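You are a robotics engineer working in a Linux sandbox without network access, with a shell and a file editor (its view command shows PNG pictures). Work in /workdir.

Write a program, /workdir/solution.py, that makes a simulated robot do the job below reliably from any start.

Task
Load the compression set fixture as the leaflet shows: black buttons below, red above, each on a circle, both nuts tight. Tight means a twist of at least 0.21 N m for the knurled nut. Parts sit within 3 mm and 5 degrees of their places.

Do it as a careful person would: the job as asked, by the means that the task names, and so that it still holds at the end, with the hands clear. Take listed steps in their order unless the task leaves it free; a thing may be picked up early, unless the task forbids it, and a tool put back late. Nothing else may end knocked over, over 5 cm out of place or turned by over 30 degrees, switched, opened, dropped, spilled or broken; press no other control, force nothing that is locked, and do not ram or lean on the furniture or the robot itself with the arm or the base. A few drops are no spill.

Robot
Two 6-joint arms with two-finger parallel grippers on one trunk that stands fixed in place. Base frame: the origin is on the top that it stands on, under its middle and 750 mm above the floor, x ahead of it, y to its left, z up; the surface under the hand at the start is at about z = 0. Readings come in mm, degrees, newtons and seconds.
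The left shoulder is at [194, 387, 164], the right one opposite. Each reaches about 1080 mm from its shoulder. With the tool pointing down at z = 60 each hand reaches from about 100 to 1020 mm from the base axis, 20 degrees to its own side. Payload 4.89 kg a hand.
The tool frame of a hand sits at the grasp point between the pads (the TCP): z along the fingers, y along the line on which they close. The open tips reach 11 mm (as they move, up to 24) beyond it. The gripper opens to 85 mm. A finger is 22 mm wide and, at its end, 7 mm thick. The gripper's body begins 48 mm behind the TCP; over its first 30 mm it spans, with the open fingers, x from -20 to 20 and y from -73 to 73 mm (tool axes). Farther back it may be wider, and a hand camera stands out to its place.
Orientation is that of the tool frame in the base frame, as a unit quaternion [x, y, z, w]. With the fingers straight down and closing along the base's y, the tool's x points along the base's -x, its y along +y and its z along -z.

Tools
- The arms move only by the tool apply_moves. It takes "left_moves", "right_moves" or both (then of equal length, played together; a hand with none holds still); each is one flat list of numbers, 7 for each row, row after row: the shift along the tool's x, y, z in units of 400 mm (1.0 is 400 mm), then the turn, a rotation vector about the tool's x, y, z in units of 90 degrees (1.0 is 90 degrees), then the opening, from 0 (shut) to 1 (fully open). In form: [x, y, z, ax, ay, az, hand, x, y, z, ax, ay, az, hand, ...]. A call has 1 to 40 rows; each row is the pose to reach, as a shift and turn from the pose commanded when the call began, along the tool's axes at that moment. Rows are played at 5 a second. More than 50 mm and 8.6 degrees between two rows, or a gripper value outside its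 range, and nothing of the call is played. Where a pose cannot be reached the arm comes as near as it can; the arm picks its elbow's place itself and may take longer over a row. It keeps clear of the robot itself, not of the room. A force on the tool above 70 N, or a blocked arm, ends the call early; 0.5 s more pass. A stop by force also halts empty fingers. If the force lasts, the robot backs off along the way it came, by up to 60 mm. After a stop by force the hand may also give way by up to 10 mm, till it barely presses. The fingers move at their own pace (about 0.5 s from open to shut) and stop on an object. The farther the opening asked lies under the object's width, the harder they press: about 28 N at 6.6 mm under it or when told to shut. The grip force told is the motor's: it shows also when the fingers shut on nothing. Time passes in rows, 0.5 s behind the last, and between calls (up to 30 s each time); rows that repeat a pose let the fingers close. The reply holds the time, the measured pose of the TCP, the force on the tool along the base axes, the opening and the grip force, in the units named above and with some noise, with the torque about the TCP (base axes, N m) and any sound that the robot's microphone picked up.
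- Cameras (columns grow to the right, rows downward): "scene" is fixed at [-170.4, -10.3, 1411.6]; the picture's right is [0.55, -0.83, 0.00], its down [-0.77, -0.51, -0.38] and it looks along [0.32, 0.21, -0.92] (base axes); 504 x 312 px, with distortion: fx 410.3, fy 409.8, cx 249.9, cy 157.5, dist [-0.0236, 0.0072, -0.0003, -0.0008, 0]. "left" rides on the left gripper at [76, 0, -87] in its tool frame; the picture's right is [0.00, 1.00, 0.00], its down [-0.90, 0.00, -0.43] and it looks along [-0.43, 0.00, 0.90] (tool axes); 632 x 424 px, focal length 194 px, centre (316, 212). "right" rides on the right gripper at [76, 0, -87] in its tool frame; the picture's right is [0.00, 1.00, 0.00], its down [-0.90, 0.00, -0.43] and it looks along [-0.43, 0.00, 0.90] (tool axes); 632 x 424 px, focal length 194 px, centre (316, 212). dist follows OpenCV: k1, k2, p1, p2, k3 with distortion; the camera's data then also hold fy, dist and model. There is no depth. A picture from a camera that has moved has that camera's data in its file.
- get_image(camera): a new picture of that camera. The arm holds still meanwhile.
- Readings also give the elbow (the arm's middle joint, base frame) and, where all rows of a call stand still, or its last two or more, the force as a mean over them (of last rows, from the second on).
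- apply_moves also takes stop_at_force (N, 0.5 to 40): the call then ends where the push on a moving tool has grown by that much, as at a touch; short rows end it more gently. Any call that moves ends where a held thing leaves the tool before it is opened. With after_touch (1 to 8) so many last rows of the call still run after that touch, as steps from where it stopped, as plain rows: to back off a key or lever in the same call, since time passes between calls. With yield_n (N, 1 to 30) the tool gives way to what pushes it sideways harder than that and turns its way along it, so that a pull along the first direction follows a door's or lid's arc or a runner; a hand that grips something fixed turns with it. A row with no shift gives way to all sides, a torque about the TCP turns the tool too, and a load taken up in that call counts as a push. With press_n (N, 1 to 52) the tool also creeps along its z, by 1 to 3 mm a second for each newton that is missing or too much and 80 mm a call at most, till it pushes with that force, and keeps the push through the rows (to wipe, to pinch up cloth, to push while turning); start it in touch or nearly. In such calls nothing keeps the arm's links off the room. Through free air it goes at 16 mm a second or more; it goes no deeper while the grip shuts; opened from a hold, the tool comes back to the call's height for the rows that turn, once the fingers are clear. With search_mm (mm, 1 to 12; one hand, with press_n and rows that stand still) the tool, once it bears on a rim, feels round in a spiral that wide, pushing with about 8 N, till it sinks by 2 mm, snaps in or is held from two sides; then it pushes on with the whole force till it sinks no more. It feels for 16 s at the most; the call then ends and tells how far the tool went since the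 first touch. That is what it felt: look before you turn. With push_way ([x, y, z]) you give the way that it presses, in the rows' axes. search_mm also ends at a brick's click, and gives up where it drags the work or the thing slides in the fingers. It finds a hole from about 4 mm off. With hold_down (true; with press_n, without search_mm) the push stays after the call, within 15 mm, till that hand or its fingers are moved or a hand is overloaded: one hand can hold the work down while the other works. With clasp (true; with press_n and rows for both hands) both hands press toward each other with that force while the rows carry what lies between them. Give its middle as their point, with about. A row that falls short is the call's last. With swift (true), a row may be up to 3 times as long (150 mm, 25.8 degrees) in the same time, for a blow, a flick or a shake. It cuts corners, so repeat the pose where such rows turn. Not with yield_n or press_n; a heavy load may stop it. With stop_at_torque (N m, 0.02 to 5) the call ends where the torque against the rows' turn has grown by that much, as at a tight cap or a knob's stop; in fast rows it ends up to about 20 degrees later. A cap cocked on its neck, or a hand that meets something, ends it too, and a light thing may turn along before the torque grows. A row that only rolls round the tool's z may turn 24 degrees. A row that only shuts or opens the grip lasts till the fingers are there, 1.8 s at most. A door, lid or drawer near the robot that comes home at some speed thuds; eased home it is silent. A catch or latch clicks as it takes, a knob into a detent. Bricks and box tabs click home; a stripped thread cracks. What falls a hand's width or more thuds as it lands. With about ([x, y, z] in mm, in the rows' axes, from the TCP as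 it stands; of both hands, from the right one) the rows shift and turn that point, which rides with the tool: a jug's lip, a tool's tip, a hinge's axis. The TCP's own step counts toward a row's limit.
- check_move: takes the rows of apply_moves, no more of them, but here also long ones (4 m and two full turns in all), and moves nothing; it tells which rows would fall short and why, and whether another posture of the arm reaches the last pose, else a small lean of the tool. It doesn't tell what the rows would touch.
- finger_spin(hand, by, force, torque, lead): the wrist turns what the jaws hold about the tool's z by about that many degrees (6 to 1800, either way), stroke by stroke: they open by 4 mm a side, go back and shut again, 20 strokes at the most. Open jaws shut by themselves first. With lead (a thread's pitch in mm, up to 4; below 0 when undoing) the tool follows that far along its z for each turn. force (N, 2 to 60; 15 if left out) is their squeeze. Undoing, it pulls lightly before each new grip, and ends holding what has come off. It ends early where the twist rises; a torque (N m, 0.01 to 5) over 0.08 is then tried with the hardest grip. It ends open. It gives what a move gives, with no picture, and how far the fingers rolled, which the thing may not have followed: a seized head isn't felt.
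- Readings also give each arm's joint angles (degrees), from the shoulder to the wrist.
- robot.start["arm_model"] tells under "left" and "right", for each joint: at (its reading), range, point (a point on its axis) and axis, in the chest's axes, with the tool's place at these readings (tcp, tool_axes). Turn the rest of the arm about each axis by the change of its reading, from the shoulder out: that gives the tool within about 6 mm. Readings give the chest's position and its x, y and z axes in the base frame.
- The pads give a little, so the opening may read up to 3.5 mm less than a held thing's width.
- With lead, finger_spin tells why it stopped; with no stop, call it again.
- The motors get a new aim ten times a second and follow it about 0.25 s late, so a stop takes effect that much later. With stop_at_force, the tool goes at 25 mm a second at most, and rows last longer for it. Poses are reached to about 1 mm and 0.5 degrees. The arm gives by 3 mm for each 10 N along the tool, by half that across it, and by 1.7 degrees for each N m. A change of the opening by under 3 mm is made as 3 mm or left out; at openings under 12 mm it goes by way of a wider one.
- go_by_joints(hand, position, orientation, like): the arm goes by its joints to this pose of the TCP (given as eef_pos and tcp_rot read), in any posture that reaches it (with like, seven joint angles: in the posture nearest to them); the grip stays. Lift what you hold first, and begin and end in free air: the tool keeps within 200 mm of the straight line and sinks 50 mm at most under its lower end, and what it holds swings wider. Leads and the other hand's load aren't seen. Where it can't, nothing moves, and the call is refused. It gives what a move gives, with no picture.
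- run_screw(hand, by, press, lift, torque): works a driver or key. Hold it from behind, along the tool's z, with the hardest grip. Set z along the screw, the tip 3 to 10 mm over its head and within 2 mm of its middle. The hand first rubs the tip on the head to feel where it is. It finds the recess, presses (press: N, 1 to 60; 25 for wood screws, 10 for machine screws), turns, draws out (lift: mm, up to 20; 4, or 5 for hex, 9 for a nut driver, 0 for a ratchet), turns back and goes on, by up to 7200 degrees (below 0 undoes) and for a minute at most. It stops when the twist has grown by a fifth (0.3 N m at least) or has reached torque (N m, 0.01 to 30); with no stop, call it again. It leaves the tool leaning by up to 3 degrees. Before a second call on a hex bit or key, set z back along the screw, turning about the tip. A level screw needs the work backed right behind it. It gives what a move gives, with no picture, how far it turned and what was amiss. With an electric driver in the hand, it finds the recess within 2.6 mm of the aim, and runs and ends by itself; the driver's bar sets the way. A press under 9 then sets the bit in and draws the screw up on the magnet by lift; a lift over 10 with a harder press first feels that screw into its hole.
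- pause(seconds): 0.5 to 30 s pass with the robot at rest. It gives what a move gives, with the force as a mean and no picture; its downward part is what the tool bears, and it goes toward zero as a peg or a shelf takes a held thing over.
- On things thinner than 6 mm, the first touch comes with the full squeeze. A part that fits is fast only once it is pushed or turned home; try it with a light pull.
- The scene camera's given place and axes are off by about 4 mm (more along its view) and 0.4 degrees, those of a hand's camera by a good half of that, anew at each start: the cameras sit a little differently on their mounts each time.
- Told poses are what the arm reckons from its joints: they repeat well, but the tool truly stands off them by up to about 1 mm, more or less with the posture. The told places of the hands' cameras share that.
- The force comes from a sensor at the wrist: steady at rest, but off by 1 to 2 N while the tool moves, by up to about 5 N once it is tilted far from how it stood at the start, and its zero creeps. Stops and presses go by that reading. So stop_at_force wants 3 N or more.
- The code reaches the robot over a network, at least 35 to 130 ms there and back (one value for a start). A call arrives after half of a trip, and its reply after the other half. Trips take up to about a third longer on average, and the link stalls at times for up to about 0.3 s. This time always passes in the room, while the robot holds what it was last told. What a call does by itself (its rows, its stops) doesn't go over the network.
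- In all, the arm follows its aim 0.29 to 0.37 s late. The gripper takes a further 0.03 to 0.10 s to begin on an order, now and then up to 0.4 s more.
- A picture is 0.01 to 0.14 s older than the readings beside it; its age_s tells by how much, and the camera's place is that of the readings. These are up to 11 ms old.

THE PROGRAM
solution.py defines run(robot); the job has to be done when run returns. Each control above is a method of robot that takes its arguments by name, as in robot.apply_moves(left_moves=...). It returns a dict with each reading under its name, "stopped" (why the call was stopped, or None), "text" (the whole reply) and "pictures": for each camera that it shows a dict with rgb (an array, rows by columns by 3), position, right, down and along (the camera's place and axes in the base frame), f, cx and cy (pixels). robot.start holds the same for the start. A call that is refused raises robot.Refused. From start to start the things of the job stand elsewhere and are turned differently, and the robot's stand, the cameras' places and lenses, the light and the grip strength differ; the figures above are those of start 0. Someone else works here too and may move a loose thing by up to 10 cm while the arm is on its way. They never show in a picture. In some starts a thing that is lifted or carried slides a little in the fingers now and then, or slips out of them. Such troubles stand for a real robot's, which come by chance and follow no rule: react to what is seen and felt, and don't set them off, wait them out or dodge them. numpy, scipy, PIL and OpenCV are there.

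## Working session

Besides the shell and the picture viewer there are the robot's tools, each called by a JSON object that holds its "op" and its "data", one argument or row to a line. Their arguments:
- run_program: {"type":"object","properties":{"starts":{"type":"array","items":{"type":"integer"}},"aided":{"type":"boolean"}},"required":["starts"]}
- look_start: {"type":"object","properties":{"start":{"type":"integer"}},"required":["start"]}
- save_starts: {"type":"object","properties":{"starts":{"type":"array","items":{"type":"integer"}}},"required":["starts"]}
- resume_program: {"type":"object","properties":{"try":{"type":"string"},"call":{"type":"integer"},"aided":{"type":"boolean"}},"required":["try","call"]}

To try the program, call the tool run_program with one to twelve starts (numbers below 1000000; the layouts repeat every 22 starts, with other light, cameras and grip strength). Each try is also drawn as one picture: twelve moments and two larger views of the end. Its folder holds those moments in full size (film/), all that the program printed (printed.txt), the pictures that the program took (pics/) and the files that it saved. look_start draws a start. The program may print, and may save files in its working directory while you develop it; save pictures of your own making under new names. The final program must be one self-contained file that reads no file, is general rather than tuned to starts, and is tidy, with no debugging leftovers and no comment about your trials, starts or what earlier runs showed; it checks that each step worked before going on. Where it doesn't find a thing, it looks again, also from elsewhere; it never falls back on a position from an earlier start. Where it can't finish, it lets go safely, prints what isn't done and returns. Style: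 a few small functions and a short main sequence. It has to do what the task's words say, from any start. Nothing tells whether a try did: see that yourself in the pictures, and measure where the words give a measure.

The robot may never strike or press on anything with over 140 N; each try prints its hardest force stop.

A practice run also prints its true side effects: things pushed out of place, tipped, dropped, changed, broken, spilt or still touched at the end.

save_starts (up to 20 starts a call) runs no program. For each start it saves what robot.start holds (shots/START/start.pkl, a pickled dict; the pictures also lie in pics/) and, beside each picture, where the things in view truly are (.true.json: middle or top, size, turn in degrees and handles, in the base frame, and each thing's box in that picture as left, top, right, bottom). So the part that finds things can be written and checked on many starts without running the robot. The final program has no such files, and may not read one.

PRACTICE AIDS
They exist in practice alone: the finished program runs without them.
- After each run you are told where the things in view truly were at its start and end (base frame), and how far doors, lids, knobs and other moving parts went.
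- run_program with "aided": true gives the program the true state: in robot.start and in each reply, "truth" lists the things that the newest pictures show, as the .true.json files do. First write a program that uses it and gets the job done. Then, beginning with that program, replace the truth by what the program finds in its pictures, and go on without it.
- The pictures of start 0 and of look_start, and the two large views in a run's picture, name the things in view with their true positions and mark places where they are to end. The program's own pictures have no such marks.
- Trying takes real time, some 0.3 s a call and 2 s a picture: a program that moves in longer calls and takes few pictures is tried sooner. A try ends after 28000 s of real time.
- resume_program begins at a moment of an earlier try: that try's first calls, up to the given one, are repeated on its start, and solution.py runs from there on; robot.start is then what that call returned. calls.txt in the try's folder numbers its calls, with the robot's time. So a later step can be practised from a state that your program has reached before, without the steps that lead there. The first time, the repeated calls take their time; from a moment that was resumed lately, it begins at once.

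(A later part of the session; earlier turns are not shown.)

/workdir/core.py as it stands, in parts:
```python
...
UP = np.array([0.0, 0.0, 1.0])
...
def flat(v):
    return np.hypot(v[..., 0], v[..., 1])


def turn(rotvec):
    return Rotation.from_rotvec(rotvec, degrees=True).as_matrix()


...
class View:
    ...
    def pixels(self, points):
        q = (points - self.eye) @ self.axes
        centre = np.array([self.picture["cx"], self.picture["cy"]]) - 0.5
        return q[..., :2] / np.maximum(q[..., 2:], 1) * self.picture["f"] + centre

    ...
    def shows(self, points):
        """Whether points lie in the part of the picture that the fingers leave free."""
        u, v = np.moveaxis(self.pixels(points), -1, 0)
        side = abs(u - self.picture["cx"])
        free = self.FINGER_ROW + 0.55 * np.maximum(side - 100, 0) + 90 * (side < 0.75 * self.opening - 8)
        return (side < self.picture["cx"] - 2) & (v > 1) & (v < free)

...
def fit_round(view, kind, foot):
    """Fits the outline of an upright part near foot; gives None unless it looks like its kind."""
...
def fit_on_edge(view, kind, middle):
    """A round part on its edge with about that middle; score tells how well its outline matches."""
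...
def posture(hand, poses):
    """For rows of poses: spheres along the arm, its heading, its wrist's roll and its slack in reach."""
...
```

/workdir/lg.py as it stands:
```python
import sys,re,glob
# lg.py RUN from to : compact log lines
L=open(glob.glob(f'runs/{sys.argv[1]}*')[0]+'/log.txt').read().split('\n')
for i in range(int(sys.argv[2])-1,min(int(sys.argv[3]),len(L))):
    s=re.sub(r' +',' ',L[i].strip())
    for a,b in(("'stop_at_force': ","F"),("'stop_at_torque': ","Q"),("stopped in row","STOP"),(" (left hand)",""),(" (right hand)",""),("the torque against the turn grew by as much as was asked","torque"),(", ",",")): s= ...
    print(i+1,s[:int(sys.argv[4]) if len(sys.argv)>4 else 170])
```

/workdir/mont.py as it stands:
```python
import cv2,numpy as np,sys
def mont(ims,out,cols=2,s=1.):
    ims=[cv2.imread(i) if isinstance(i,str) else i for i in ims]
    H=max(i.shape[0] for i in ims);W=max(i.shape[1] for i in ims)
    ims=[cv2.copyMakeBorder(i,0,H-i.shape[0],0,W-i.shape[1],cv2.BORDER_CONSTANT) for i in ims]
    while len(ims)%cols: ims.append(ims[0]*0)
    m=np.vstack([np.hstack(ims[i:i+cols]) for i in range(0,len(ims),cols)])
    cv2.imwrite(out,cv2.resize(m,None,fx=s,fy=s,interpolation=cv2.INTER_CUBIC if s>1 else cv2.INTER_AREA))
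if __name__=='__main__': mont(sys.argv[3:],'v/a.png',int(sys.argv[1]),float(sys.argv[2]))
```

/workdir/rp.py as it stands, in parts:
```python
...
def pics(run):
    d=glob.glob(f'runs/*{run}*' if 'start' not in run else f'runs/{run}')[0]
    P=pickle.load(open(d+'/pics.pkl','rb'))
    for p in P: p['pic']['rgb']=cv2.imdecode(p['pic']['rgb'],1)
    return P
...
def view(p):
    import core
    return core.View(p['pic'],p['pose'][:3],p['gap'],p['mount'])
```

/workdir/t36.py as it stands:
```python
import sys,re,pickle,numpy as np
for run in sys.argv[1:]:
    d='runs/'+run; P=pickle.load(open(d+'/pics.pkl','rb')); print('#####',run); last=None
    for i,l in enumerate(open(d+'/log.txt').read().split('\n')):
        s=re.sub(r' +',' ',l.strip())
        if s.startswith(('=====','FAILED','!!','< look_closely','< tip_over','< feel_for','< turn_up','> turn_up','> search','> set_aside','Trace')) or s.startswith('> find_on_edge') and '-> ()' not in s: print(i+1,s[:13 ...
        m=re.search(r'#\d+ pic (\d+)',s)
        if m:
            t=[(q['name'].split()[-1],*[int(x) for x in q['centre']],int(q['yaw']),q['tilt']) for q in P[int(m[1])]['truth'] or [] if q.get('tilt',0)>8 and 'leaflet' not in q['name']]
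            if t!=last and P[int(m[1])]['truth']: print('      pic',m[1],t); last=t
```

{"op": "run_program", "data": {
  "starts": [1,8,12,3],
  "aided": true
}}

```text
start 1: the program ran to its end; ended at 1113 s after 714 calls; force stops 0; side effects: none; picture: runs/040_start1/film.png
truly, at the start (base frame, mm): fixture base middle [211.0, 367.0, 34.0], turned -71.0 degrees; set button middle [216.0, 87.0, 6.0], turned -178.0 degrees; set button middle [556.0, 132.0, 6.0], turned -134.0 degrees; set button middle [335.0, 73.0, 6.0], turned 136.0 degrees; spacer ring middle [456.0, 346.0, 5.0], turned -46.0 degrees; spacer ring middle [450.0, 415.0, 5.0], turned 100.0 degrees; platen middle [214.0, 606.0, 18.0], turned -86.0 degrees; set button middle [331.0, 374.0, 6.0], turned 153.0 degrees; set button middle [114.0, 220.0, 6.0], turned 178.0 degrees; set button middle [401.0, 116.0, 6.0], turned 115.0 degrees; spacer ring middle [223.0, 219.0, 5.0], turned 27.0 degrees; spacer ring middle [384.0, 177.0, 5.0], turned -74.0 degrees; platen middle [310.0, 613.0, 18.0], turned -86.0 degrees; knurled nut middle [399.0, 403.0, 9.0], turned -88.0 degrees; knurled nut middle [434.0, 515.0, 9.0], turned -151.0 degrees; rubber charge middle [380.0, -52.0, 6.0], turned -94.0 degrees
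truly, at the end (base frame, mm): fixture base middle [211.0, 367.0, 34.0], turned -71.0 degrees; set button middle [556.0, 132.0, 6.0], turned -134.0 degrees; set button middle [330.0, 75.0, 6.0], turned 127.0 degrees; spacer ring middle [456.0, 346.0, 5.0], turned -46.0 degrees; spacer ring middle [450.0, 415.0, 5.0], turned 100.0 degrees; platen middle [214.0, 606.0, 18.0], turned -86.0 degrees; set button middle [346.0, 345.0, 6.0], turned 146.0 degrees; set button middle [114.0, 220.0, 6.0], turned 178.0 degrees; set button middle [401.0, 116.0, 6.0], turned 115.0 degrees; spacer ring middle [223.0, 219.0, 5.0], turned 27.0 degrees; spacer ring middle [390.0, 196.0, 5.0], turned -150.0 degrees; platen middle [310.0, 613.0, 18.0], turned -86.0 degrees; knurled nut middle [375.0, 269.0, 9.0], turned -105.0 degrees; knurled nut middle [434.0, 515.0, 9.0], turned -151.0 degrees; leaflet middle [606.0, 403.0, 133.0], turned -89.0 degrees; inner tube middle [310.0, -29.0, 12.0], turned -90.0 degrees
loaded 0 sim 1113s calls 714 pics 83 real 999s

start 8: the program ran to its end; ended at 3541 s after 2226 calls; force stops 0; side effects: none; picture: runs/040_start8/film.png
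truly, at the start (base frame, mm): fixture base middle [138.0, 194.0, 34.0], turned 13.0 degrees; set button middle [448.0, 186.0, 6.0], turned -99.0 degrees; set button middle [235.0, 65.0, 6.0], turned -131.0 degrees; set button middle [114.0, 88.0, 6.0], turned 92.0 degrees; spacer ring middle [425.0, 261.0, 5.0], turned 73.0 degrees; spacer ring middle [147.0, 31.0, 5.0], turned 85.0 degrees; platen middle [205.0, 420.0, 18.0], turned -82.0 degrees; set button middle [311.0, 61.0, 6.0], turned 136.0 degrees; set button middle [583.0, 12.0, 6.0], turned 131.0 degrees; set button middle [224.0, -41.0, 6.0], turned -80.0 degrees; spacer ring middle [451.0, 9.0, 5.0], turned 121.0 degrees; spacer ring middle [353.0, 240.0, 5.0], turned 76.0 degrees; platen middle [300.0, 433.0, 18.0], turned -82.0 degrees; knurled nut middle [410.0, 419.0, 9.0], turned 30.0 degrees; knurled nut middle [348.0, 143.0, 9.0], turned 75.0 degrees; leaflet middle [611.0, 267.0, 133.0], turned -90.0 degrees
truly, at the end (base frame, mm): fixture base middle [138.0, 194.0, 34.0], turned 13.0 degrees; set button middle [420.0, 180.0, 6.0], turned -153.0 degrees; set button middle [235.0, 65.0, 6.0], turned -131.0 degrees; set button middle [114.0, 88.0, 6.0], turned 92.0 degrees; spacer ring middle [425.0, 261.0, 5.0], turned 73.0 degrees; spacer ring middle [147.0, 31.0, 5.0], turned 85.0 degrees; platen middle [205.0, 420.0, 18.0], turned -82.0 degrees; set button middle [311.0, 61.0, 6.0], turned 136.0 degrees; set button middle [583.0, 12.0, 6.0], turned 131.0 degrees; set button middle [225.0, -30.0, 6.0], turned -65.0 degrees; spacer ring middle [366.0, -2.0, 5.0], turned 96.0 degrees; spacer ring middle [353.0, 240.0, 5.0], turned 76.0 degrees; platen middle [300.0, 433.0, 18.0], turned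 -82.0 degrees; knurled nut middle [353.0, 383.0, 14.0], turned -42.0 degrees; knurled nut middle [393.0, 99.0, 16.0], turned -150.0 degrees; plate rest middle [253.0, 426.0, 7.0], turned -82.0 degrees
loaded 0 sim 3541s calls 2226 pics 605 real 3205s

start 12: the program ran to its end; ended at 1210 s after 737 calls; force stops 0; side effects: none; picture: runs/040_start12/film.png
truly, at the start (base frame, mm): fixture base middle [150.0, 72.0, 34.0], turned 88.0 degrees; set button middle [230.0, -57.0, 6.0], turned 67.0 degrees; set button middle [426.0, 8.0, 6.0], turned -158.0 degrees; set button middle [316.0, 43.0, 6.0], turned 65.0 degrees; spacer ring middle [232.0, 273.0, 5.0], turned -75.0 degrees; spacer ring middle [303.0, 282.0, 5.0], turned 63.0 degrees; platen middle [262.0, 559.0, 18.0], turned -123.0 degrees; set button middle [189.0, 355.0, 6.0], turned 31.0 degrees; set button middle [264.0, 201.0, 6.0], turned 138.0 degrees; set button middle [324.0, 182.0, 6.0], turned -163.0 degrees; spacer ring middle [365.0, 126.0, 5.0], turned -166.0 degrees; spacer ring middle [389.0, 56.0, 5.0], turned -89.0 degrees; platen middle [343.0, 507.0, 18.0], turned -123.0 degrees; knurled nut middle [126.0, 228.0, 9.0], turned 49.0 degrees; knurled nut middle [308.0, 373.0, 9.0], turned 46.0 degrees; leaflet middle [597.0, 286.0, 133.0], turned -90.0 degrees
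truly, at the end (base frame, mm): fixture base middle [150.0, 72.0, 34.0], turned 88.0 degrees; set button middle [230.0, -57.0, 6.0], turned 67.0 degrees; set button middle [420.0, -31.0, 6.0], turned 152.0 degrees; set button middle [316.0, 43.0, 6.0], turned 65.0 degrees; spacer ring middle [232.0, 273.0, 5.0], turned -75.0 degrees; spacer ring middle [303.0, 282.0, 5.0], turned 63.0 degrees; platen middle [262.0, 559.0, 18.0], turned -123.0 degrees; set button middle [189.0, 355.0, 6.0], turned 31.0 degrees; set button middle [264.0, 201.0, 6.0], turned 138.0 degrees; set button middle [345.0, 210.0, 6.0], turned 4.0 degrees; spacer ring middle [365.0, 126.0, 5.0], turned -166.0 degrees; spacer ring middle [405.0, 60.0, 5.0], turned 121.0 degrees; platen middle [343.0, 507.0, 18.0], turned -123.0 degrees; knurled nut middle [126.0, 228.0, 9.0], turned 49.0 degrees; knurled nut middle [389.0, 375.0, 9.0], turned 120.0 degrees; plate rest middle [302.0, 533.0, 7.0], turned -123.0 degrees
loaded 0 sim 1210s calls 737 pics 83 real 1061s

start 3: the program ran to its end; ended at 992 s after 591 calls; force stops 0; side effects: none; picture: runs/040_start3/film.png
truly, at the start (base frame, mm): fixture base middle [290.0, 345.0, 34.0], turned -90.0 degrees; set button middle [86.0, 2.0, 6.0], turned -87.0 degrees; set button middle [190.0, 344.0, 6.0], turned -173.0 degrees; set button middle [283.0, 43.0, 6.0], turned -99.0 degrees; spacer ring middle [447.0, 70.0, 5.0], turned 58.0 degrees; spacer ring middle [245.0, 108.0, 5.0], turned 46.0 degrees; platen middle [319.0, 605.0, 18.0], turned -69.0 degrees; set button middle [442.0, 404.0, 6.0], turned 76.0 degrees; set button middle [177.0, 446.0, 6.0], turned -50.0 degrees; set button middle [193.0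, 198.0, 6.0], turned -34.0 degrees; spacer ring middle [327.0, 207.0, 5.0], turned -3.0 degrees; spacer ring middle [413.0, 343.0, 5.0], turned 158.0 degrees; platen middle [409.0, 639.0, 18.0], turned -69.0 degrees; knurled nut middle [135.0, 528.0, 9.0], turned 71.0 degrees; knurled nut middle [203.0, 261.0, 9.0], turned -152.0 degrees; rubber charge middle [380.0, -52.0, 6.0], turned -94.0 degrees
truly, at the end (base frame, mm): 
loaded 0 sim 992s calls 591 pics 70 real 877s
```

```bash
cd /workdir && sed -i "s/s.startswith(('=====','FAILED','!!','< look_closely','< tip_over','< feel_for','< turn_up','> turn_up','> search','> set_aside','Trace'))/s.startswith(('=====','FAILED','!!','< look_closely','< tip_over','Trace'))/" t36.py && python3 t36.py 040_start1 040_start12 040_start3 | grep -v 'had fallen\|find_on_edge' | cut -c1-100 | sed 's/< look_closely/look/; s/< tip_over/tip/; s/ 0\. \]/]/' | paste -sd'|' | sed 's/=====/\n=====/g; s/#####/\n#####/g; s/|      /|/g'; python3 t36.py 040_start8 | cut -c1-110 | head -70
```

```text
##### 040_start1|pic 0 []|63 
===== nut 180|77 !! TROUBLE a nut is not where it was|90 look nut[399.19 403.28]y0.0|122 tip nut[390. 285. 0.]y-45.0T90s0.44|132 tip nut[390. 285. 0.]y-45.0|pic 23 [('nut', 389, 284, 9, -107, 180)]|151 look nut[387. 283.17]y0.0|185 tip nut[390. 285. 0.]y-45.0T90s0.30|195 tip nut[390. 285. 0.]y-45.0|pic 29 []|209 look nut[390.5 283.93]y0.0|234 
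===== nut 90|240 look nut[389.86 284.96]y0.0|272 tip nut[390. 285. 0.]y-45.0|pic 33 [('nut', 392, 276, 16, -135, 90)]|293 look nut[390.74 277.42]y145.0T90s0.95|321 tip nut[390. 285. 0.]y-45.0|335 look nut[387.08 280.65]y0.0|371 tip nut[390. 285. 0.]y-45.0T90s0.32|381 tip nut[390. 285. 0.]y-45.0|pic 41 []|395 look nut[389.55 285.1]y0.0|422 
===== black 90|430 look black[334.71 73.15]y0.0|456 tip black[330. 75. 0.]y0.0|pic 45 [('button', 337, 72, 15, 90, 90)]|478 look black[338.11 72.32]y0.0T90s0.97|504 tip black[330. 75. 0.]y0.0|pic 50 [('button', 329, 73, 6, 79, 180)]|518 look black[329.13 73.67]y0.0T180s0.18|544 tip black[330. 75. 0.]y0.0T90s0.18|554 tip black[330. 75. 0.]y0.0|pic 52 []|568 look black[329.5 75.34]y0.0|587 
===== ring 90|595 look ring[384.06 177.64]y0.0|621 tip ring[390. 195. 0.]y-60.0|pic 56 [('ring', 393, 188, 12, -150, 90)]|643 look ring[392.44 187.71]y120.0T90s0.98|669 tip ring[390. 195. 0.]y135.0|pic 61 []|683 look ring[389.18 193.41]y0.0|702 
===== red 180|710 look red[331.04 374.11]y0.0|736 tip red[330. 330. 0.]y-45.0T90s0.33|746 tip red[330. 330. 0.]y-45.0|pic 65 [('button', 330, 329, 6, 56, 180)]|767 look red[329.79 329.31]y0.0T180s0.33|793 tip red[345. 345. 0.]y-45.0T90s0.33|803 tip red[345. 345. 0.]y-45.0|pic 70 []|817 look red[344.17 345.19]y0.0|836 
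===== nut 90|844 look nut[404.94 284.42]y0.0|876 tip nut[375. 270. 0.]y-60.0|pic 74 [('nut', 382, 265, 16, -151, 90)]|903 look nut[381.47 267.18]y120.0T90s0.96|928 !! TROUBLE a nut did not stay in the hand|pic 80 []|942 look nut[371.32 305.05]y0.0|
##### 040_start12|pic 0 []|61 
===== nut 180|69 look nut[308.47 373.29]y0.0|101 tip nut[360. 360. 0.]y75.0T90s0.44|111 tip nut[360. 360. 0.]y75.0|131 look nut[356.56 361.11]y0.0|pic 26 [('nut', 359, 361, 9, 152, 180)]|165 tip nut[360. 360. 0.]y75.0T90s0.35|175 tip nut[360. 360. 0.]y75.0|pic 27 []|189 look nut[360.58 359.93]y0.0|214 
===== nut 90|220 look nut[360.07 359.63]y0.0|252 tip nut[360. 360. 0.]y75.0|pic 31 [('nut', 360, 366, 16, 165, 90)]|274 look nut[360.29 365.39]y70.0T90s0.93|300 tip nut[360. 360. 0.]y75.0|pic 36 [('nut', 360, 360, 9, -151, 180)]|314 look nut[358.4 358.1]y0.0|348 tip nut[360. 360. 0.]y75.0T90s0.28|358 tip nut[360. 360. 0.]y75.0|pic 39 []|372 look nut[359.9 359.4]y0.0|399 
===== black 90|407 look black[426.07 7.39]y0.0|433 tip black[420. -15. 0.]y-75.0|pic 43 [('button', 421, -23, 14, -165, 90)]|455 look black[421.53 -23.98]y105.0T90s0.96|481 tip black[420. -30. 0.]y-90.0|pic 48 [('button', 420, -30, 6, -124, 180)]|495 look black[419.51 -29.64]y0.0T180s0.16|521 tip black[420. -30. 0.]y-90.0T90s0.16|531 tip black[420. -30. 0.]y-90.0|pic 50 []|545 look black[419.17 -29.91]y0.0|564 
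===== ring 90|572 look ring[388.97 56.04]y0.0|598 tip ring[405. 60. 0.]y-75.0|pic 54 [('ring', 408, 53, 12, -165, 90)]|620 look ring[408.01 53.25]y105.0T90s0.95|646 tip ring[405. 60. 0.]y-75.0|660 look ring[405.46 58.75]y0.0|pic 61 [('ring', 405, 60, 5, 121, 180)]|679 
===== red 180|687 look red[323.85 181.5]y0.0|713 tip red[345. 210. 0.]y-90.0T90s0.47|723 tip red[345. 210. 0.]y-90.0|pic 63 [('button', 345, 209, 6, -153, 180), ('ring', 405, 60, 5, 121, 180)]|744 look red[344.79 209.35]y0.0T180s0.47|770 tip red[345. 210. 0.]y60.0T90s0.47|780 tip red[345. 210. 0.]y60.0|pic 68 [('ring', 405, 60, 5, 121, 180)]|794 look red[345.01 209.69]y0.0|813 
===== nut 90|821 look nut[374.9 375.14]y0.0|853 tip nut[375. 375. 0.]y75.0|pic 72 [('ring', 405, 60, 5, 121, 180), ('nut', 379, 381, 16, 165, 90)]|875 look nut[378.62 379.81]y80.0T90s0.93|901 tip nut[375. 375. 0.]y75.0|pic 77 [('ring', 405, 60, 5, 121, 180), ('nut', 375, 375, 9, -180, 180)]|915 look nut[373.08 373.42]y0.0|949 tip nut[375. 375. 0.]y75.0T90s0.22|959 tip nut[375. 375. 0.]y75.0|pic 80 [('ring', 405, 60, 5, 121, 180)]|973 look nut[374.55 375.8]y0.0|
##### 040_start3|pic 0 []|61 
===== nut 180|70 look nut[204.3 261.72]y0.0|102 tip nut[165. 120. 0.]y0.0T90s0.45|112 tip nut[165. 120. 0.]y0.0|132 look nut[165.49 122.48]y0.0|166 tip nut[165. 120. 0.]y0.0T90s0.37|176 tip nut[165. 120. 0.]y0.0|190 look nut[166.1 118.77]y0.0|215 
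===== nut 90|221 look nut[165.75 120.01]y0.0|253 tip nut[165. 120. 0.]y0.0|pic 31 [('nut', 173, 115, 16, -90, 90)]|275 look nut[172.76 115.56]y5.0T90s0.93|283 !! TROUBLE a nut did not stay in the hand|pic 36 [('nut', 226, 115, 9, -106, 180)]|296 look nut[224.58 115.61]y0.0|330 tip nut[165. 120. 0.]y0.0T90s0.39|340 tip nut[165. 120. 0.]y0.0|pic 39 []|354 look nut[165.67 119.71]y0.0|379 
===== black 90|387 look black[283.21 42.9]y0.0|413 tip black[315. 45. 0.]y-15.0|pic 43 [('button', 323, 42, 15, -105, 90)]|435 look black[324.29 42.25]y165.0T90s0.97|461 tip black[330. 45. 0.]y60.0|pic 48 [('button', 329, 45, 6, -41, 180)]|475 look black[330.11 45.7]y0.0T180s0.19|501 tip black[330. 45. 0.]y60.0T90s0.19|511 tip black[330. 45. 0.]y60.0|pic 50 []|525 look black[330.58 45.77]y0.0|546 
===== ring 90|554 look ring[448.02 70.49]y0.0|580 tip ring[420. 75. 0.]y-75.0|pic 54 [('ring', 424, 67, 12, 15, 90)]|597 look ring[328.02 207.94]y0.0|618 
===== red 180|626 look red[442.7 404.83]y0.0|652 tip red[405. 270. 0.]y75.0T90s0.46|662 tip red[405. 270. 0.]y75.0|pic 60 [('ring', 424, 67, 12, 15, 90), ('button', 405, 270, 6, 176, 180)]|683 look red[405.32 270.48]y0.0T180s0.45|709 tip red[405. 270. 0.]y-75.0T90s0.45|719 tip red[405. 270. 0.]y-75.0|pic 65 [('ring', 424, 67, 12, 15, 90)]|733 look red[405.6 269.14]y0.0|752 
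===== nut 90|760 look nut[163.38 120.11]y0.0|790 !! TROUBLE a nut did not stay in the hand|791 FAILED a nut did not stay in the hand
##### 040_start8
      pic 0 []
61 ===== nut 180
69 < look_closely nut[409.75 418.69 0. ]y0.0
103 < tip_over nut[420. 375. 0.]y75.0T90s0.28
113 < tip_over nut[420. 375. 0.]y75.0
133 < look_closely nut[418.37 374.65 0. ]y0.0
167 < tip_over nut[420. 375. 0.]y75.0T90s0.25
177 < tip_over nut[420. 375. 0.]y75.0
191 < look_closely nut[419.82 374.33 0. ]y0.0
216 ===== nut 90
224 < look_closely nut[420.62 375.24 0. ]y0.0
240 !! TROUBLE a nut did not stay in the hand
241 FAILED a nut did not stay in the hand
      pic 31 [('nut', 353, 383, 14, -42, 58)]
249 ===== black 90
258 > find_on_edge ring list5 -> (ring[447.84 14.92 0. ]y115.0T90s0.97)
259 < look_closely black[448.39 185.92 0. ]y0.0
285 < tip_over black[420. 180. 0.]y-75.0
      pic 33 [('button', 421, 171, 14, -165, 90), ('nut', 353, 383, 14, -42, 58)]
297 > find_on_edge black (ring[424.85 260.6 0. ]y0.0,ring[352.71 240.13 0. ]y0.0,ring[450.01 8.75 0. ]y0.0,nut
307 > find_on_edge black (ring[425.09 260.61 0. ]y0.0,ring[352.65 240.06 0. ]y0.0,nut[347.52 143.13 0. ]y0.0) 
309 < look_closely black[421.75 170.97 0. ]y105.0T90s0.95
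335 < tip_over black[420. 180. 0.]y-75.0
      pic 38 [('button', 420, 180, 6, -153, 180), ('nut', 353, 383, 14, -42, 58)]
351 < look_closely black[419.74 180.13 0. ]y0.0T180s0.19
377 < tip_over black[420. 180. 0.]y-75.0T90s0.19
387 < tip_over black[420. 180. 0.]y-75.0
      pic 40 [('nut', 353, 383, 14, -42, 58)]
403 < look_closely black[420.1 179.71 0. ]y0.0
422 ===== ring 90
431 < look_closely ring[451.31 8.32 0. ]y0.0
443 !! TROUBLE a ring did not stay in the hand
444 FAILED a ring did not stay in the hand
452 ===== red 180
461 < look_closely red[223.48 -41.05 0. ]y0.0
482 !! TROUBLE something is in the fingers' way
483 FAILED something is in the fingers' way
490 ===== nut 90
514 > find_on_edge nut (platen[299.95 433.28 14.14]y97.6,ring[423.61 259.92 0. ]y0.0,ring[351.35 239.41 0. ]y0
536 > find_on_edge nut list8 -> (nut[342.54 144.19 0. ]y155.0T90s0.95)
548 > find_on_edge nut list6 -> (nut[343.15 139.96 0. ]y25.0T90s0.93)
605 < look_closely nut[347.71 142.68 0. ]y0.0
617 !! TROUBLE a nut did not stay in the hand
      pic 78 [('nut', 353, 383, 14, -42, 58), ('nut', 372, 104, 9, -8, 180)]
742 < look_closely nut[369.84 104.06 0. ]y0.0
776 < tip_over nut[390. 105. 0.]y-60.0
      pic 112 [('nut', 353, 383, 14, -42, 58), ('nut', 393, 99, 16, -150, 90)]
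788 > find_on_edge nut (black[420.94 179.47 0. ]y0.0,red[311.04 60.97 0. ]y0.0,ring[353.41 239.66 0. ]y0.0) ->
791 > find_on_edge nut list6 -> (nut[393.05 97.43 0. ]y120.0T90s0.94)
795 > find_on_edge nut (red[310.87 61.14 0. ]y0.0,red[224.04 -29.67 0. ]y0.0,black[234.91 65.74 0. ]y0.0,black
803 > find_on_edge nut (red[310.93 61.45 0. ]y0.0,ring[365.73 -2.25 0. ]y0.0,ring[353.01 239.45 0. ]y0.0) -> (
807 > find_on_edge nut (red[311.34 61.13 0. ]y0.0,black[234.52 66.01 0. ]y0.0,ring[366.23 -2.34 0. ]y0.0) -> (
810 > find_on_edge nut (red[311.1 60.95 0. ]y0.0,black[420.86 179.22 0. ]y0.0,ring[353.6 239.34 0. ]y0.0,ring[
826 > find_on_edge nut list8 -> (nut[391.55 98.25 0. ]y120.0T90s0.92)
830 > find_on_edge nut list13 -> (nut[392.38 97.84 0. ]y120.0T90s0.93)
833 > find_on_edge nut list7 -> (nut[392.54 96.33 0. ]y115.0T90s0.95)
842 > find_on_edge nut (red[581.68 10.93 0. ]y0.0,black[419.88 180.17 0. ]y0.0,ring[424.62 260.55 0. ]y0.0,rin
845 > find_on_edge nut list6 -> (nut[392.38 98.35 0. ]y120.0T90s0.93)
851 > find_on_edge nut (platen[300.68 431.86 13.91]y97.4,red[310.64 59.87 0. ]y0.0,black[419.46 179.02 0. ]y0.
884 > find_on_edge nut list7 -> (nut[392.04 98.91 0. ]y115.0T90s0.90)
887 > find_on_edge nut list7 -> (nut[393.13 98.25 0. ]y120.0T90s0.93)
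890 > find_on_edge nut list6 -> (nut[393.35 96.34 0. ]y115.0T90s0.94)
921 > find_on_edge nut (ring[424.6 260.22 0. ]y0.0,black[419.8 179.86 0. ]y0.0,red[310.21 60.51 0. ]y0.0) -> (
925 > find_on_edge nut (black[419.93 179.88 0. ]y0.0,ring[424.43 260.06 0. ]y0.0) -> (nut[393.16 96.21 0. ]y13
929 > find_on_edge nut list8 -> (nut[392.22 98.48 0. ]y120.0T90s0.93)
933 > find_on_edge nut list13 -> (nut[392.19 97.81 0. ]y120.0T90s0.93)
936 > find_on_edge nut list7 -> (nut[393.09 95.91 0. ]y110.0T90s0.94)
970 > find_on_edge nut (red[581.71 10.92 0. ]y0.0,black[419.9 180.05 0. ]y0.0,ring[424.65 260.51 0. ]y0.0,ring
973 > find_on_edge nut list6 -> (nut[392.1 98.52 0. ]y120.0T90s0.93)
```

```bash
cd /workdir && python3 lg.py 040_start1 918 928 140; echo; python3 lg.py 040_start3 278 283 140; echo; python3 lg.py 040_start3 778 790 140; echo; python3 lg.py 040_start3 586 597 200; echo; python3 lg.py 040_start8 234 240 140; echo;  python3 lg.py 040_start8 437 443 140; echo; python3 lg.py 040_start8 468 482 140; echo; python3 lg.py 040_start8 611 617 140; python3 - <<'EOF'
from rp import *; from core import *
import core
P=pics('040_start8'); T=np.array([353,383,14.]); ims=[]
c=[]
for i,p in enumerate(P[:130]):
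    if i<31 or p['held']: continue
    v=view(p)
    if v.shows(T) and flat(T-v.eye)<v.eye[2]: c.append((np.linalg.norm(T-v.eye),i))
for d,i in sorted(c)[:12]:
    v=view(P[i]); u,w=v.pixels(T).round().astype(int); im=cv2.copyMakeBorder(P[i]['pic']['rgb'][...,::-1],40,40,40,40,0)[w:w+80,u:u+80].copy()
    cv2.putText(im,str(i),(2,10),0,.35,(0,0,255)); ims.append(im)
    f=fit_on_edge(v,'nut',T+2*UP); print(i,round(d),f.foot,f.yaw,round(f.score,2),fit_round(v,'nut',T*[1,1,0]))
mont(ims,'v/a.png',6,3)
EOF
```

```text
918 #679 t1112 l3 [372.9,374.0,63.2] [44.9 0.1 0. ] F [-0.6,0.8,0.2] T [-0.14,-0.07,0.02] w 43.2 0.0
919 #680 t1114 l8 {F8} [373.3,373.5,36.8] [44.9 0.1 0. ] F [-0.4,0.6,0.4] T [-0.14,-0.05,0.03] w 43.2 0.0
920 #681 t1116 l4 [373.3,373.5,36.7] [45.3 0.1 0. ] F [0.0,0.3,0.4] T [-0.11,0.01,0.01] w 20.5 21.2
921 #682 t1118 l4 [373.3,373.5,36.7] [45.3 0.1 0. ] F [-0.1,0.6,0.3] T [-0.15,0.01,0.01] w 42.9 0.0
922 #683 t1120 l4 [372.6,373.0,105.5] [44.8 0.1 0. ] F [0.0,0.9,-0.3] T [-0.15,0.02,0.0] w 42.9 0.0
923 #684 pic 79
924 < feel_for_collar None
925 #685 t1121 l4 [373.4,373.9,51.1] [45.3 -0.3 0.2] F [-0.5,0.7,-0.1] T [-0.13,-0.07,0.03] w 42.9 0.1
926 #686 t1124 l8 {F8} [373.3,373.1,25.0] [44.8 0.2 -0.4] F [-0.2,0.6,0.6] T [-0.13,-0.01,0.02] w 42.9 0.1
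927 #687 t1126 l4 [373.3,373.1,25.0] [44.8 0.2 -0.3] F [0.0,0.6,0.9] T [-0.14,0.01,0.01] w 30.8 34.2
928 #688 t1127 l4 [373.3,373.0,104.9] [44.9 -0.1 -0.1] F [0.4,1.0,-1.4] T [-0.21,0.06,-0.02] w 30.8 34.4

278 < hover [172.76 115.56 24.97 5. 0. 0. ]
279 #226 t376 l4 [173.5,115.7,51.0] [ 5.3 0.2 -0.1] F [0.4,-0.5,0.6] T [0.08,0.03,0.02] w 43.6 0.0
280 #227 t378 l8 {F8} [173.0,116.0,24.7] [4.7 0.2 0. ] F [0.3,-0.3,0.4] T [0.04,0.04,0.01] w 43.6 0.1
281 #228 t380 l4 [172.9,116.0,24.5] [4.7 0.2 0. ] F [0.2,-0.4,0.0] T [0.07,0.01,0.01] w 31.2 33.0
282 #229 t381 l4 [171.8,115.2,105.4] [ 5. -0.3 -0.1] F [-0.1,-0.4,-0.2] T [0.06,-0.02,0.0] w 24.0 0.1 STOP 4: the held thing left the tool
283 !! TROUBLE a nut did not stay in the hand

778 > lower left [165.96 119.97 25. -0. -0.22 0.06]
779 #580 t974 l5 {F8} [166.2,120.2,36.5] [-0.2 -0.1 0.5] F [0.6,-0.2,-1.1] T [0.04,0.07,0.01] w 31.2 33.5
780 #581 t977 l13 {F5} [166.5,119.9,24.6] [-0.2 -0.2 -0.2] F [0.5,-0.1,-0.5] T [0.01,0.05,0.01] w 31.2 33.0 STOP 12: force; the commanded pose n
781 < lower None
782 #582 t979 l4 [166.5,119.9,24.6] [-0.2 -0.2 -0.2] F [0.7,0.2,-0.3] T [-0.03,0.08,0.01] w 42.0 0.1
783 > tip_over left nut[165. 120. 0.]y0.0T90s0.39
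784 #583 t980 l1 [166.3,120.0,50.3] [-0.2 -0.3 -0.2] F [0.4,0.2,-0.5] T [0.0,0.05,0.0] w 42.0 0.0
785 #584 t983 l11 [204.1,119.9,43.2] [ 0. 60.1 0. ] F [0.1,1.3,-0.6] T [-0.12,0.1,0.18] w 42.0 0.1
786 #585 t985 l8 {F8} [181.0,120.2,30.5] [ 0. 60.1 0. ] F [0.7,1.2,0.2] T [-0.09,0.05,0.17] w 42.0 0.1
787 #586 t987 l4 [181.2,120.1,30.5] [ 0. 60.1 0. ] F [0.4,1.4,0.4] T [-0.11,0.04,0.2] w 31.2 33.0
788 #587 t988 l1 [181.2,119.9,55.4] [ 0. 60. 0.] F [0.1,1.1,-0.5] T [-0.1,0.09,0.15] w 31.2 0.1
789 #588 t989 l15 [181.2,119.9,54.9] [ 0. 58.4 0. ] F [0.4,1.1,-0.6] T [-0.1,0.11,0.17] w 24.4 0.1 STOP 1: the held thing left the tool
790 !! TROUBLE a nut did not stay in the hand

586 #444 pic 55
587 #446 t745 l16 [413.5,71.7,124.6] [-89.4 0.2 0.1] F [0.4,0.1,0.0] T [-0.01,0.04,-0.01] w 45.2 0.0
588 #447 t749 l15 [376.1,63.6,120.5] [-165.2 -0. 0.2] F [0.6,-0.5,0.0] T [0.07,0.07,0.0] w 45.2 0.1
589 #448 pic 56
590 > fetch (ring,-76.00,17.00)
591 > reaches ring[290.67 270.2 17. ]y90.1 left (0.00,0.00) -> True
592 > hover left list8
593 #451 t757 l21 [328.1,207.1,105.2] [-60.1 -0.5 -0.1] F [0.5,-0.2,-0.1] T [0.02,0.05,0.01] w 35.2 0.1
594 < hover [328. 207.44 25.47 -60. 0. 0. ]
595 > look_closely left ring[328. 207.44 0. ]y0.0
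596 #452 pic 57
597 < look_closely ring[328.02 207.94 0. ]y0.0

234 #192 t308 l4 [420.9,375.0,24.8] [30.1 0.2 0.2] F [-0.8,0.7,0.3] T [-0.08,-0.09,0.02] w 31.6 32.1
235 #193 t309 l4 [419.8,375.3,105.6] [30.3 -0. 0.1] F [-0.5,0.5,-1.2] T [-0.07,-0.08,0.0] w 31.6 32.2
236 < fetch (left,(0.00,0.00))
237 > turn_up left (0.00,0.00)
238 > hover left ([420.1 375.1 24.8 75. 0.19 0.17])
239 #195 t311 l12 [420.5,375.5,125.0] [40.9 -0.1 0.1] F [-0.8,0.3,0.2] T [-0.04,-0.09,0.0] w 24.0 0.0 STOP 3: the held thing left the tool
240 !! TROUBLE a nut did not stay in the hand

437 < fetch (left,(0.00,0.00))
438 > turn_up left (0.00,0.00)
439 > hover left ([420.13 15.1 26. -75. 0.38 -0.34])
440 #325 t520 l12 [420.4,14.3,105.7] [-75. 0.5 -0.3] F [0.5,1.3,0.9] T [-0.2,0.06,0.01] w 24.0 31.1
441 < hover [420.13 15.1 26. -75. 0.38 -0.34]
442 #330 t522 l4 [419.6,15.3,47.9] [-75. 0.4 -0.3] F [-0.9,0.9,0.7] T [-0.13,-0.12,0.02] w 15.6 0.1 STOP 4: the held thing left the tool
443 !! TROUBLE a ring did not stay in the hand

468 > turn_up left (0.00,0.00)
469 > hover left ([225.16 -30.19 25.2 -60. -0.23 -0.11])
470 #343 t541 l8 [225.2,-29.4,104.7] [-59.7 -0.1 -0.4] F [-0.3,1.0,1.6] T [-0.13,-0.05,0.02] w 27.6 30.6
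471 < hover [225.16 -30.19 25.2 -60. -0.23 -0.11]
472 #348 t543 l4 [225.5,-30.0,47.6] [-60.3 -0.5 -0.2] F [-0.4,0.6,1.0] T [-0.09,-0.05,0.01] w 27.6 31.3
473 > lower left [225.16 -30.19 25.2 -60. -0.23 -0.11]
474 #349 t544 l5 {F8} [225.0,-30.5,37.0] [-59.7 -0.3 0.3] F [0.2,0.3,0.9] T [-0.05,0.02,0.01] w 27.6 31.1
475 #350 t547 l13 {F5} [225.0,-30.7,25.2] [-60. -0. -0.3] F [0.3,0.1,1.0] T [-0.05,0.03,0.01] w 27.6 31.1 STOP 12: force; the commanded pose now
476 < lower None
477 #351 t549 l4 [225.0,-30.6,25.2] [-59.9 -0. -0.3] F [0.0,0.3,0.7] T [-0.05,0.01,0.01] w 38.4 0.1
478 > tip_over left red[225. -30. 0.]y-60.0T180s0.47
479 #352 t550 l1 [224.8,-30.1,51.3] [-59.9 -0. -0.3] F [0.6,1.3,-0.4] T [-0.18,0.09,0.0] w 38.4 0.0
480 #353 t553 l11 [244.4,-63.8,36.4] [-60. 60.2 -0.2] F [-2.5,3.8,1.9] T [-0.46,-0.24,-0.07] w 38.4 0.0
481 #354 t555 l8 {F8} [236.0,-48.8,26.5] [-60.2 59.4 0.1] F [-2.0,3.0,1.8] T [-0.4,-0.18,-0.06] w 38.4 0.1 STOP 7: force; the commanded pose now
482 !! TROUBLE something is in the fingers' way

611 #464 t727 r4 [347.4,142.5,37.1] [30.3 0.2 0.4] F [0.4,0.2,0.5] T [-0.03,0.05,0.01] w 43.2 0.0
612 < feel_for_collar None
613 #465 t729 r3 [347.5,142.3,51.0] [30.3 -0.4 0. ] F [0.4,-0.1,-0.6] T [-0.02,0.05,-0.01] w 43.2 0.2
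614 #466 t731 r8 {F8} [348.0,143.0,25.1] [29.8 0. -0.1] F [0.8,0.3,0.3] T [-0.05,0.11,0.01] w 43.2 0.0
615 #467 t733 r4 [348.0,143.0,25.2] [29.8 0. -0.1] F [0.7,0.2,0.6] T [-0.04,0.08,0.02] w 30.8 31.8
616 #468 t734 r4 [347.4,143.1,104.6] [29.8 0. -0.1] F [0.3,0.4,-0.4] T [-0.09,0.03,-0.01] w 24.4 0.4 STOP 4: the held thing left the tool
617 !! TROUBLE a nut did not stay in the hand
31 249 [353. 383.   0.] 140 0.8 None
94 253 [352. 383.   0.] 135 0.77 None
66 254 [352. 383.   0.] 135 0.77 None
69 254 [352. 383.   0.] 130 0.79 None
76 255 [353. 382.   0.] 135 0.81 Thing(kind='nut', foot=array([355.8396315 , 382.91071941,   0.        ]), yaw=0.0, score=np.float64(0.18018237624600947), tilt=0)
106 255 [353. 382.   0.] 135 0.81 Thing(kind='nut', foot=array([355.63720353, 382.94330234,   0.        ]), yaw=0.0, score=np.float64(0.1803124984493544), tilt=0)
107 255 [352. 383.   0.] 130 0.8 None
101 260 [353. 382.   0.] 130 0.84 Thing(kind='nut', foot=array([355.20203925, 383.2317912 ,   0.        ]), yaw=0.0, score=np.float64(0.14236428294340667), tilt=0)
65 260 [352. 381.   0.] 105 0.83 Thing(kind='nut', foot=array([355.37231229, 383.03975979,   0.        ]), yaw=0.0, score=np.float64(0.14574593086941529), tilt=0)
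53 302 [352. 383.   0.] 150 0.85 None
122 303 [352. 383.   0.] 155 0.85 None
91 303 [352. 383.   0.] 155 0.86 None
```

View /workdir/v/a.png

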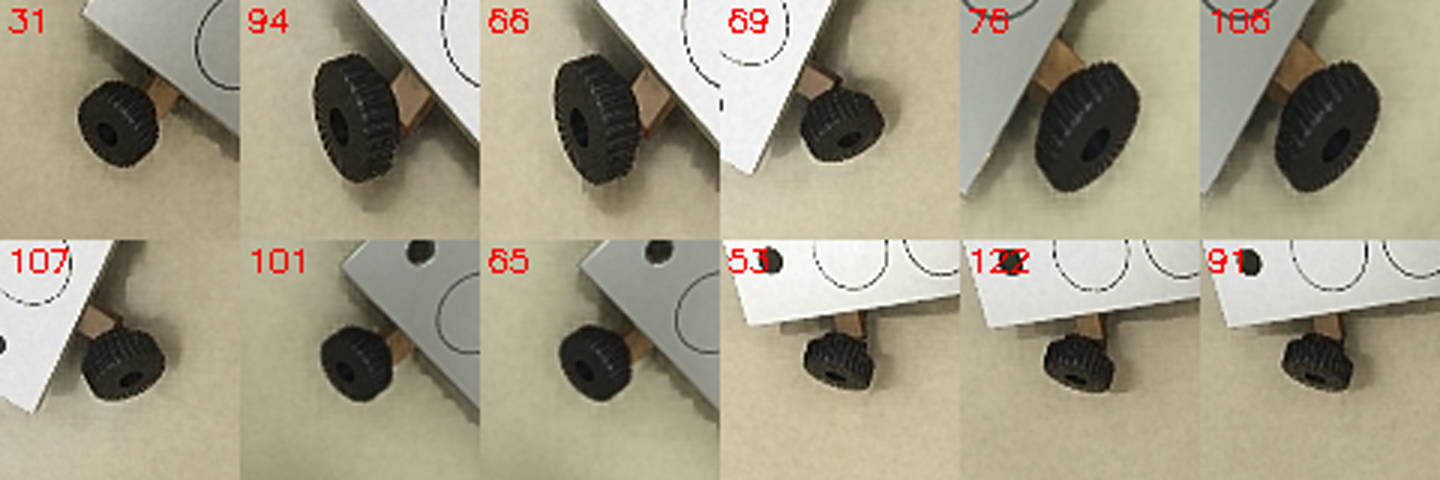

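```bash
cd /workdir && python3 - <<'EOF'
from rp import *; from core import *
np.set_printoptions(suppress=True,precision=1)
for run,pose,op in(('040_start8',[236.0,-48.8,26.5,-60.2,59.4,0],38.4),('039_start5',[376.5,523.2,25.6,135.1,59.8,0],43.1)):
    P=pics(run); T={}
    for p in P[:60]:
        for t in p['truth'] or []: T[t['name'],tuple(np.round(np.array(t['centre'][:2])/15))]=t
    pose=np.array(pose); R=turn(pose[3]*UP)
    print(run)
    for t in T.values():
        q=(np.array(t['centre'])-pose[:3]*[1,1,0])@R
        if -60<q[0]<420 and abs(q[1])<170: print('  ',t['name'],t['centre'],t['size'],t['yaw'],'along/lat',q[:2])
    sp=posture('left',pose[None])[0][0]; print(sp[-6:])
EOF
```

```text
040_start8
   set button [311.0, 61.0, 6.0] [29.0, 29.0, 12.0] 136.0 along/lat [-58.  119.7]
   set button [224.0, -41.0, 6.0] [29.0, 29.0, 12.0] -80.0 along/lat [-12.7  -6.5]
   inner tube [310.0, -129.0, 12.0] [19.0, 19.0, 24.0] -90.0 along/lat [106.4  24.4]
   outer shell [240.0, -129.0, 12.0] [36.0, 36.0, 24.0] -90.0 along/lat [ 71.6 -36.4]
   rubber charge [380.0, -152.0, 6.0] [52.0, 29.0, 12.0] -94.0 along/lat [161.1  73.7]
   spacer ring [366.0, -2.0, 5.0] [24.0, 24.0, 9.0] 96.0 along/lat [ 24.  136.1]
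   set button [225.0, -30.0, 6.0] [29.0, 29.0, 12.0] -65.0 along/lat [-21.8  -0.2]
   inner tube [323.0, -126.0, 12.0] [19.0, 19.0, 24.0] -78.0 along/lat [110.2  37.1]
[[ 368.9  -34.4  296.8   50. ]
 [ 395.3  -73.2  266.2   50. ]
 [ 421.7 -112.   235.7   50. ]
 [ 310.8 -187.4  235.7   55. ]
 [ 325.2 -208.5  192.7   55. ]
 [ 339.5 -229.6  149.7   55. ]]
039_start5
   platen [231.0, 620.0, 18.0] [188.0, 50.0, 8.0] -90.0 along/lat [171.4  34.1]
   platen [327.0, 621.0, 18.0] [188.0, 50.0, 8.0] -90.0 along/lat [104.1 -34.3]
   knurled nut [394.0, 509.0, 9.0] [32.0, 32.0, 18.0] 153.0 along/lat [-22.4  -2.3]
   plate rest [279.0, 621.0, 7.0] [112.0, 170.0, 14.0] -90.0 along/lat [138.1  -0.5]
[[ 81.1 579.5 323.9  50. ]
 [ 83.8 599.7 271.7  50. ]
 [ 86.4 619.8 219.5  50. ]
 [219.3 602.2 219.5  55. ]
 [223.8 636.5 183.4  55. ]
 [228.3 670.8 147.3  55. ]]
```

```bash
cd /workdir && python3 - <<'EOF'
from rp import *
P=pics('040_start8'); last=None
for i,p in enumerate(P[:70]):
    t=[(q['name'],q['centre'],q['tilt']) for q in p['truth'] or [] if q['name'] in('inner tube','outer shell') and q['centre'][1]>-150]
    if t!=last: print(i,p['n'],t); last=t
EOF
ls runs/040_start8/film runs/039_start5/film | head -30; python3 lg.py 040_start8 483 489 150
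```

```text
0 5 []
4 19 [('inner tube', [310.0, -129.0, 12.0], 0)]
5 22 [('outer shell', [240.0, -129.0, 12.0], 0)]
6 25 []
45 337 [('outer shell', [240.0, -129.0, 12.0], 0)]
48 361 [('inner tube', [323.0, -126.0, 12.0], 0)]
49 365 [('outer shell', [240.0, -129.0, 12.0], 0)]
50 368 [('inner tube', [323.0, -126.0, 12.0], 0)]
52 374 [('outer shell', [240.0, -129.0, 12.0], 0)]
53 378 []
57 392 [('inner tube', [323.0, -126.0, 12.0], 0)]
58 395 [('outer shell', [240.0, -129.0, 12.0], 0)]
59 398 []
62 407 [('inner tube', [323.0, -126.0, 12.0], 0)]
63 410 [('outer shell', [240.0, -129.0, 12.0], 0)]
64 413 []
runs/039_start5/film:
00_0s.png
01_36s.png
02_67s.png
03_109s.png
04_159s.png
05_199s.png
06_280s.png
07_350s.png
08_483s.png
09_666s.png
10_740s.png
11_829s.png

runs/040_start8/film:
00_0s.png
01_80s.png
02_170s.png
03_332s.png
04_638s.png
05_878s.png
06_1206s.png
07_1656s.png
08_2263s.png
09_2645s.png
10_3093s.png
11_3541s.png
483 FAILED something is in the fingers' way
484 > regroup
485 #355 t557 l4 [235.9,-48.8,26.6] [-60.4 59.4 -0.2] F [-2.3,3.3,1.9] T [-0.45,-0.22,-0.08] w 49.2 0.0
486 #356 t558 l4 [269.6,-108.8,67.2] [-60.4 59.4 -0.2] F [-1.5,3.5,1.9] T [-0.45,-0.17,0.0] w 49.2 0.1
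487 #357 pic 46
488 > find_on_edge nut (red[224.83 -30.37 0. ]y0.0,ring[366.07 -3.4 0. ]y0.0) -> ()
489 < regroup None
```

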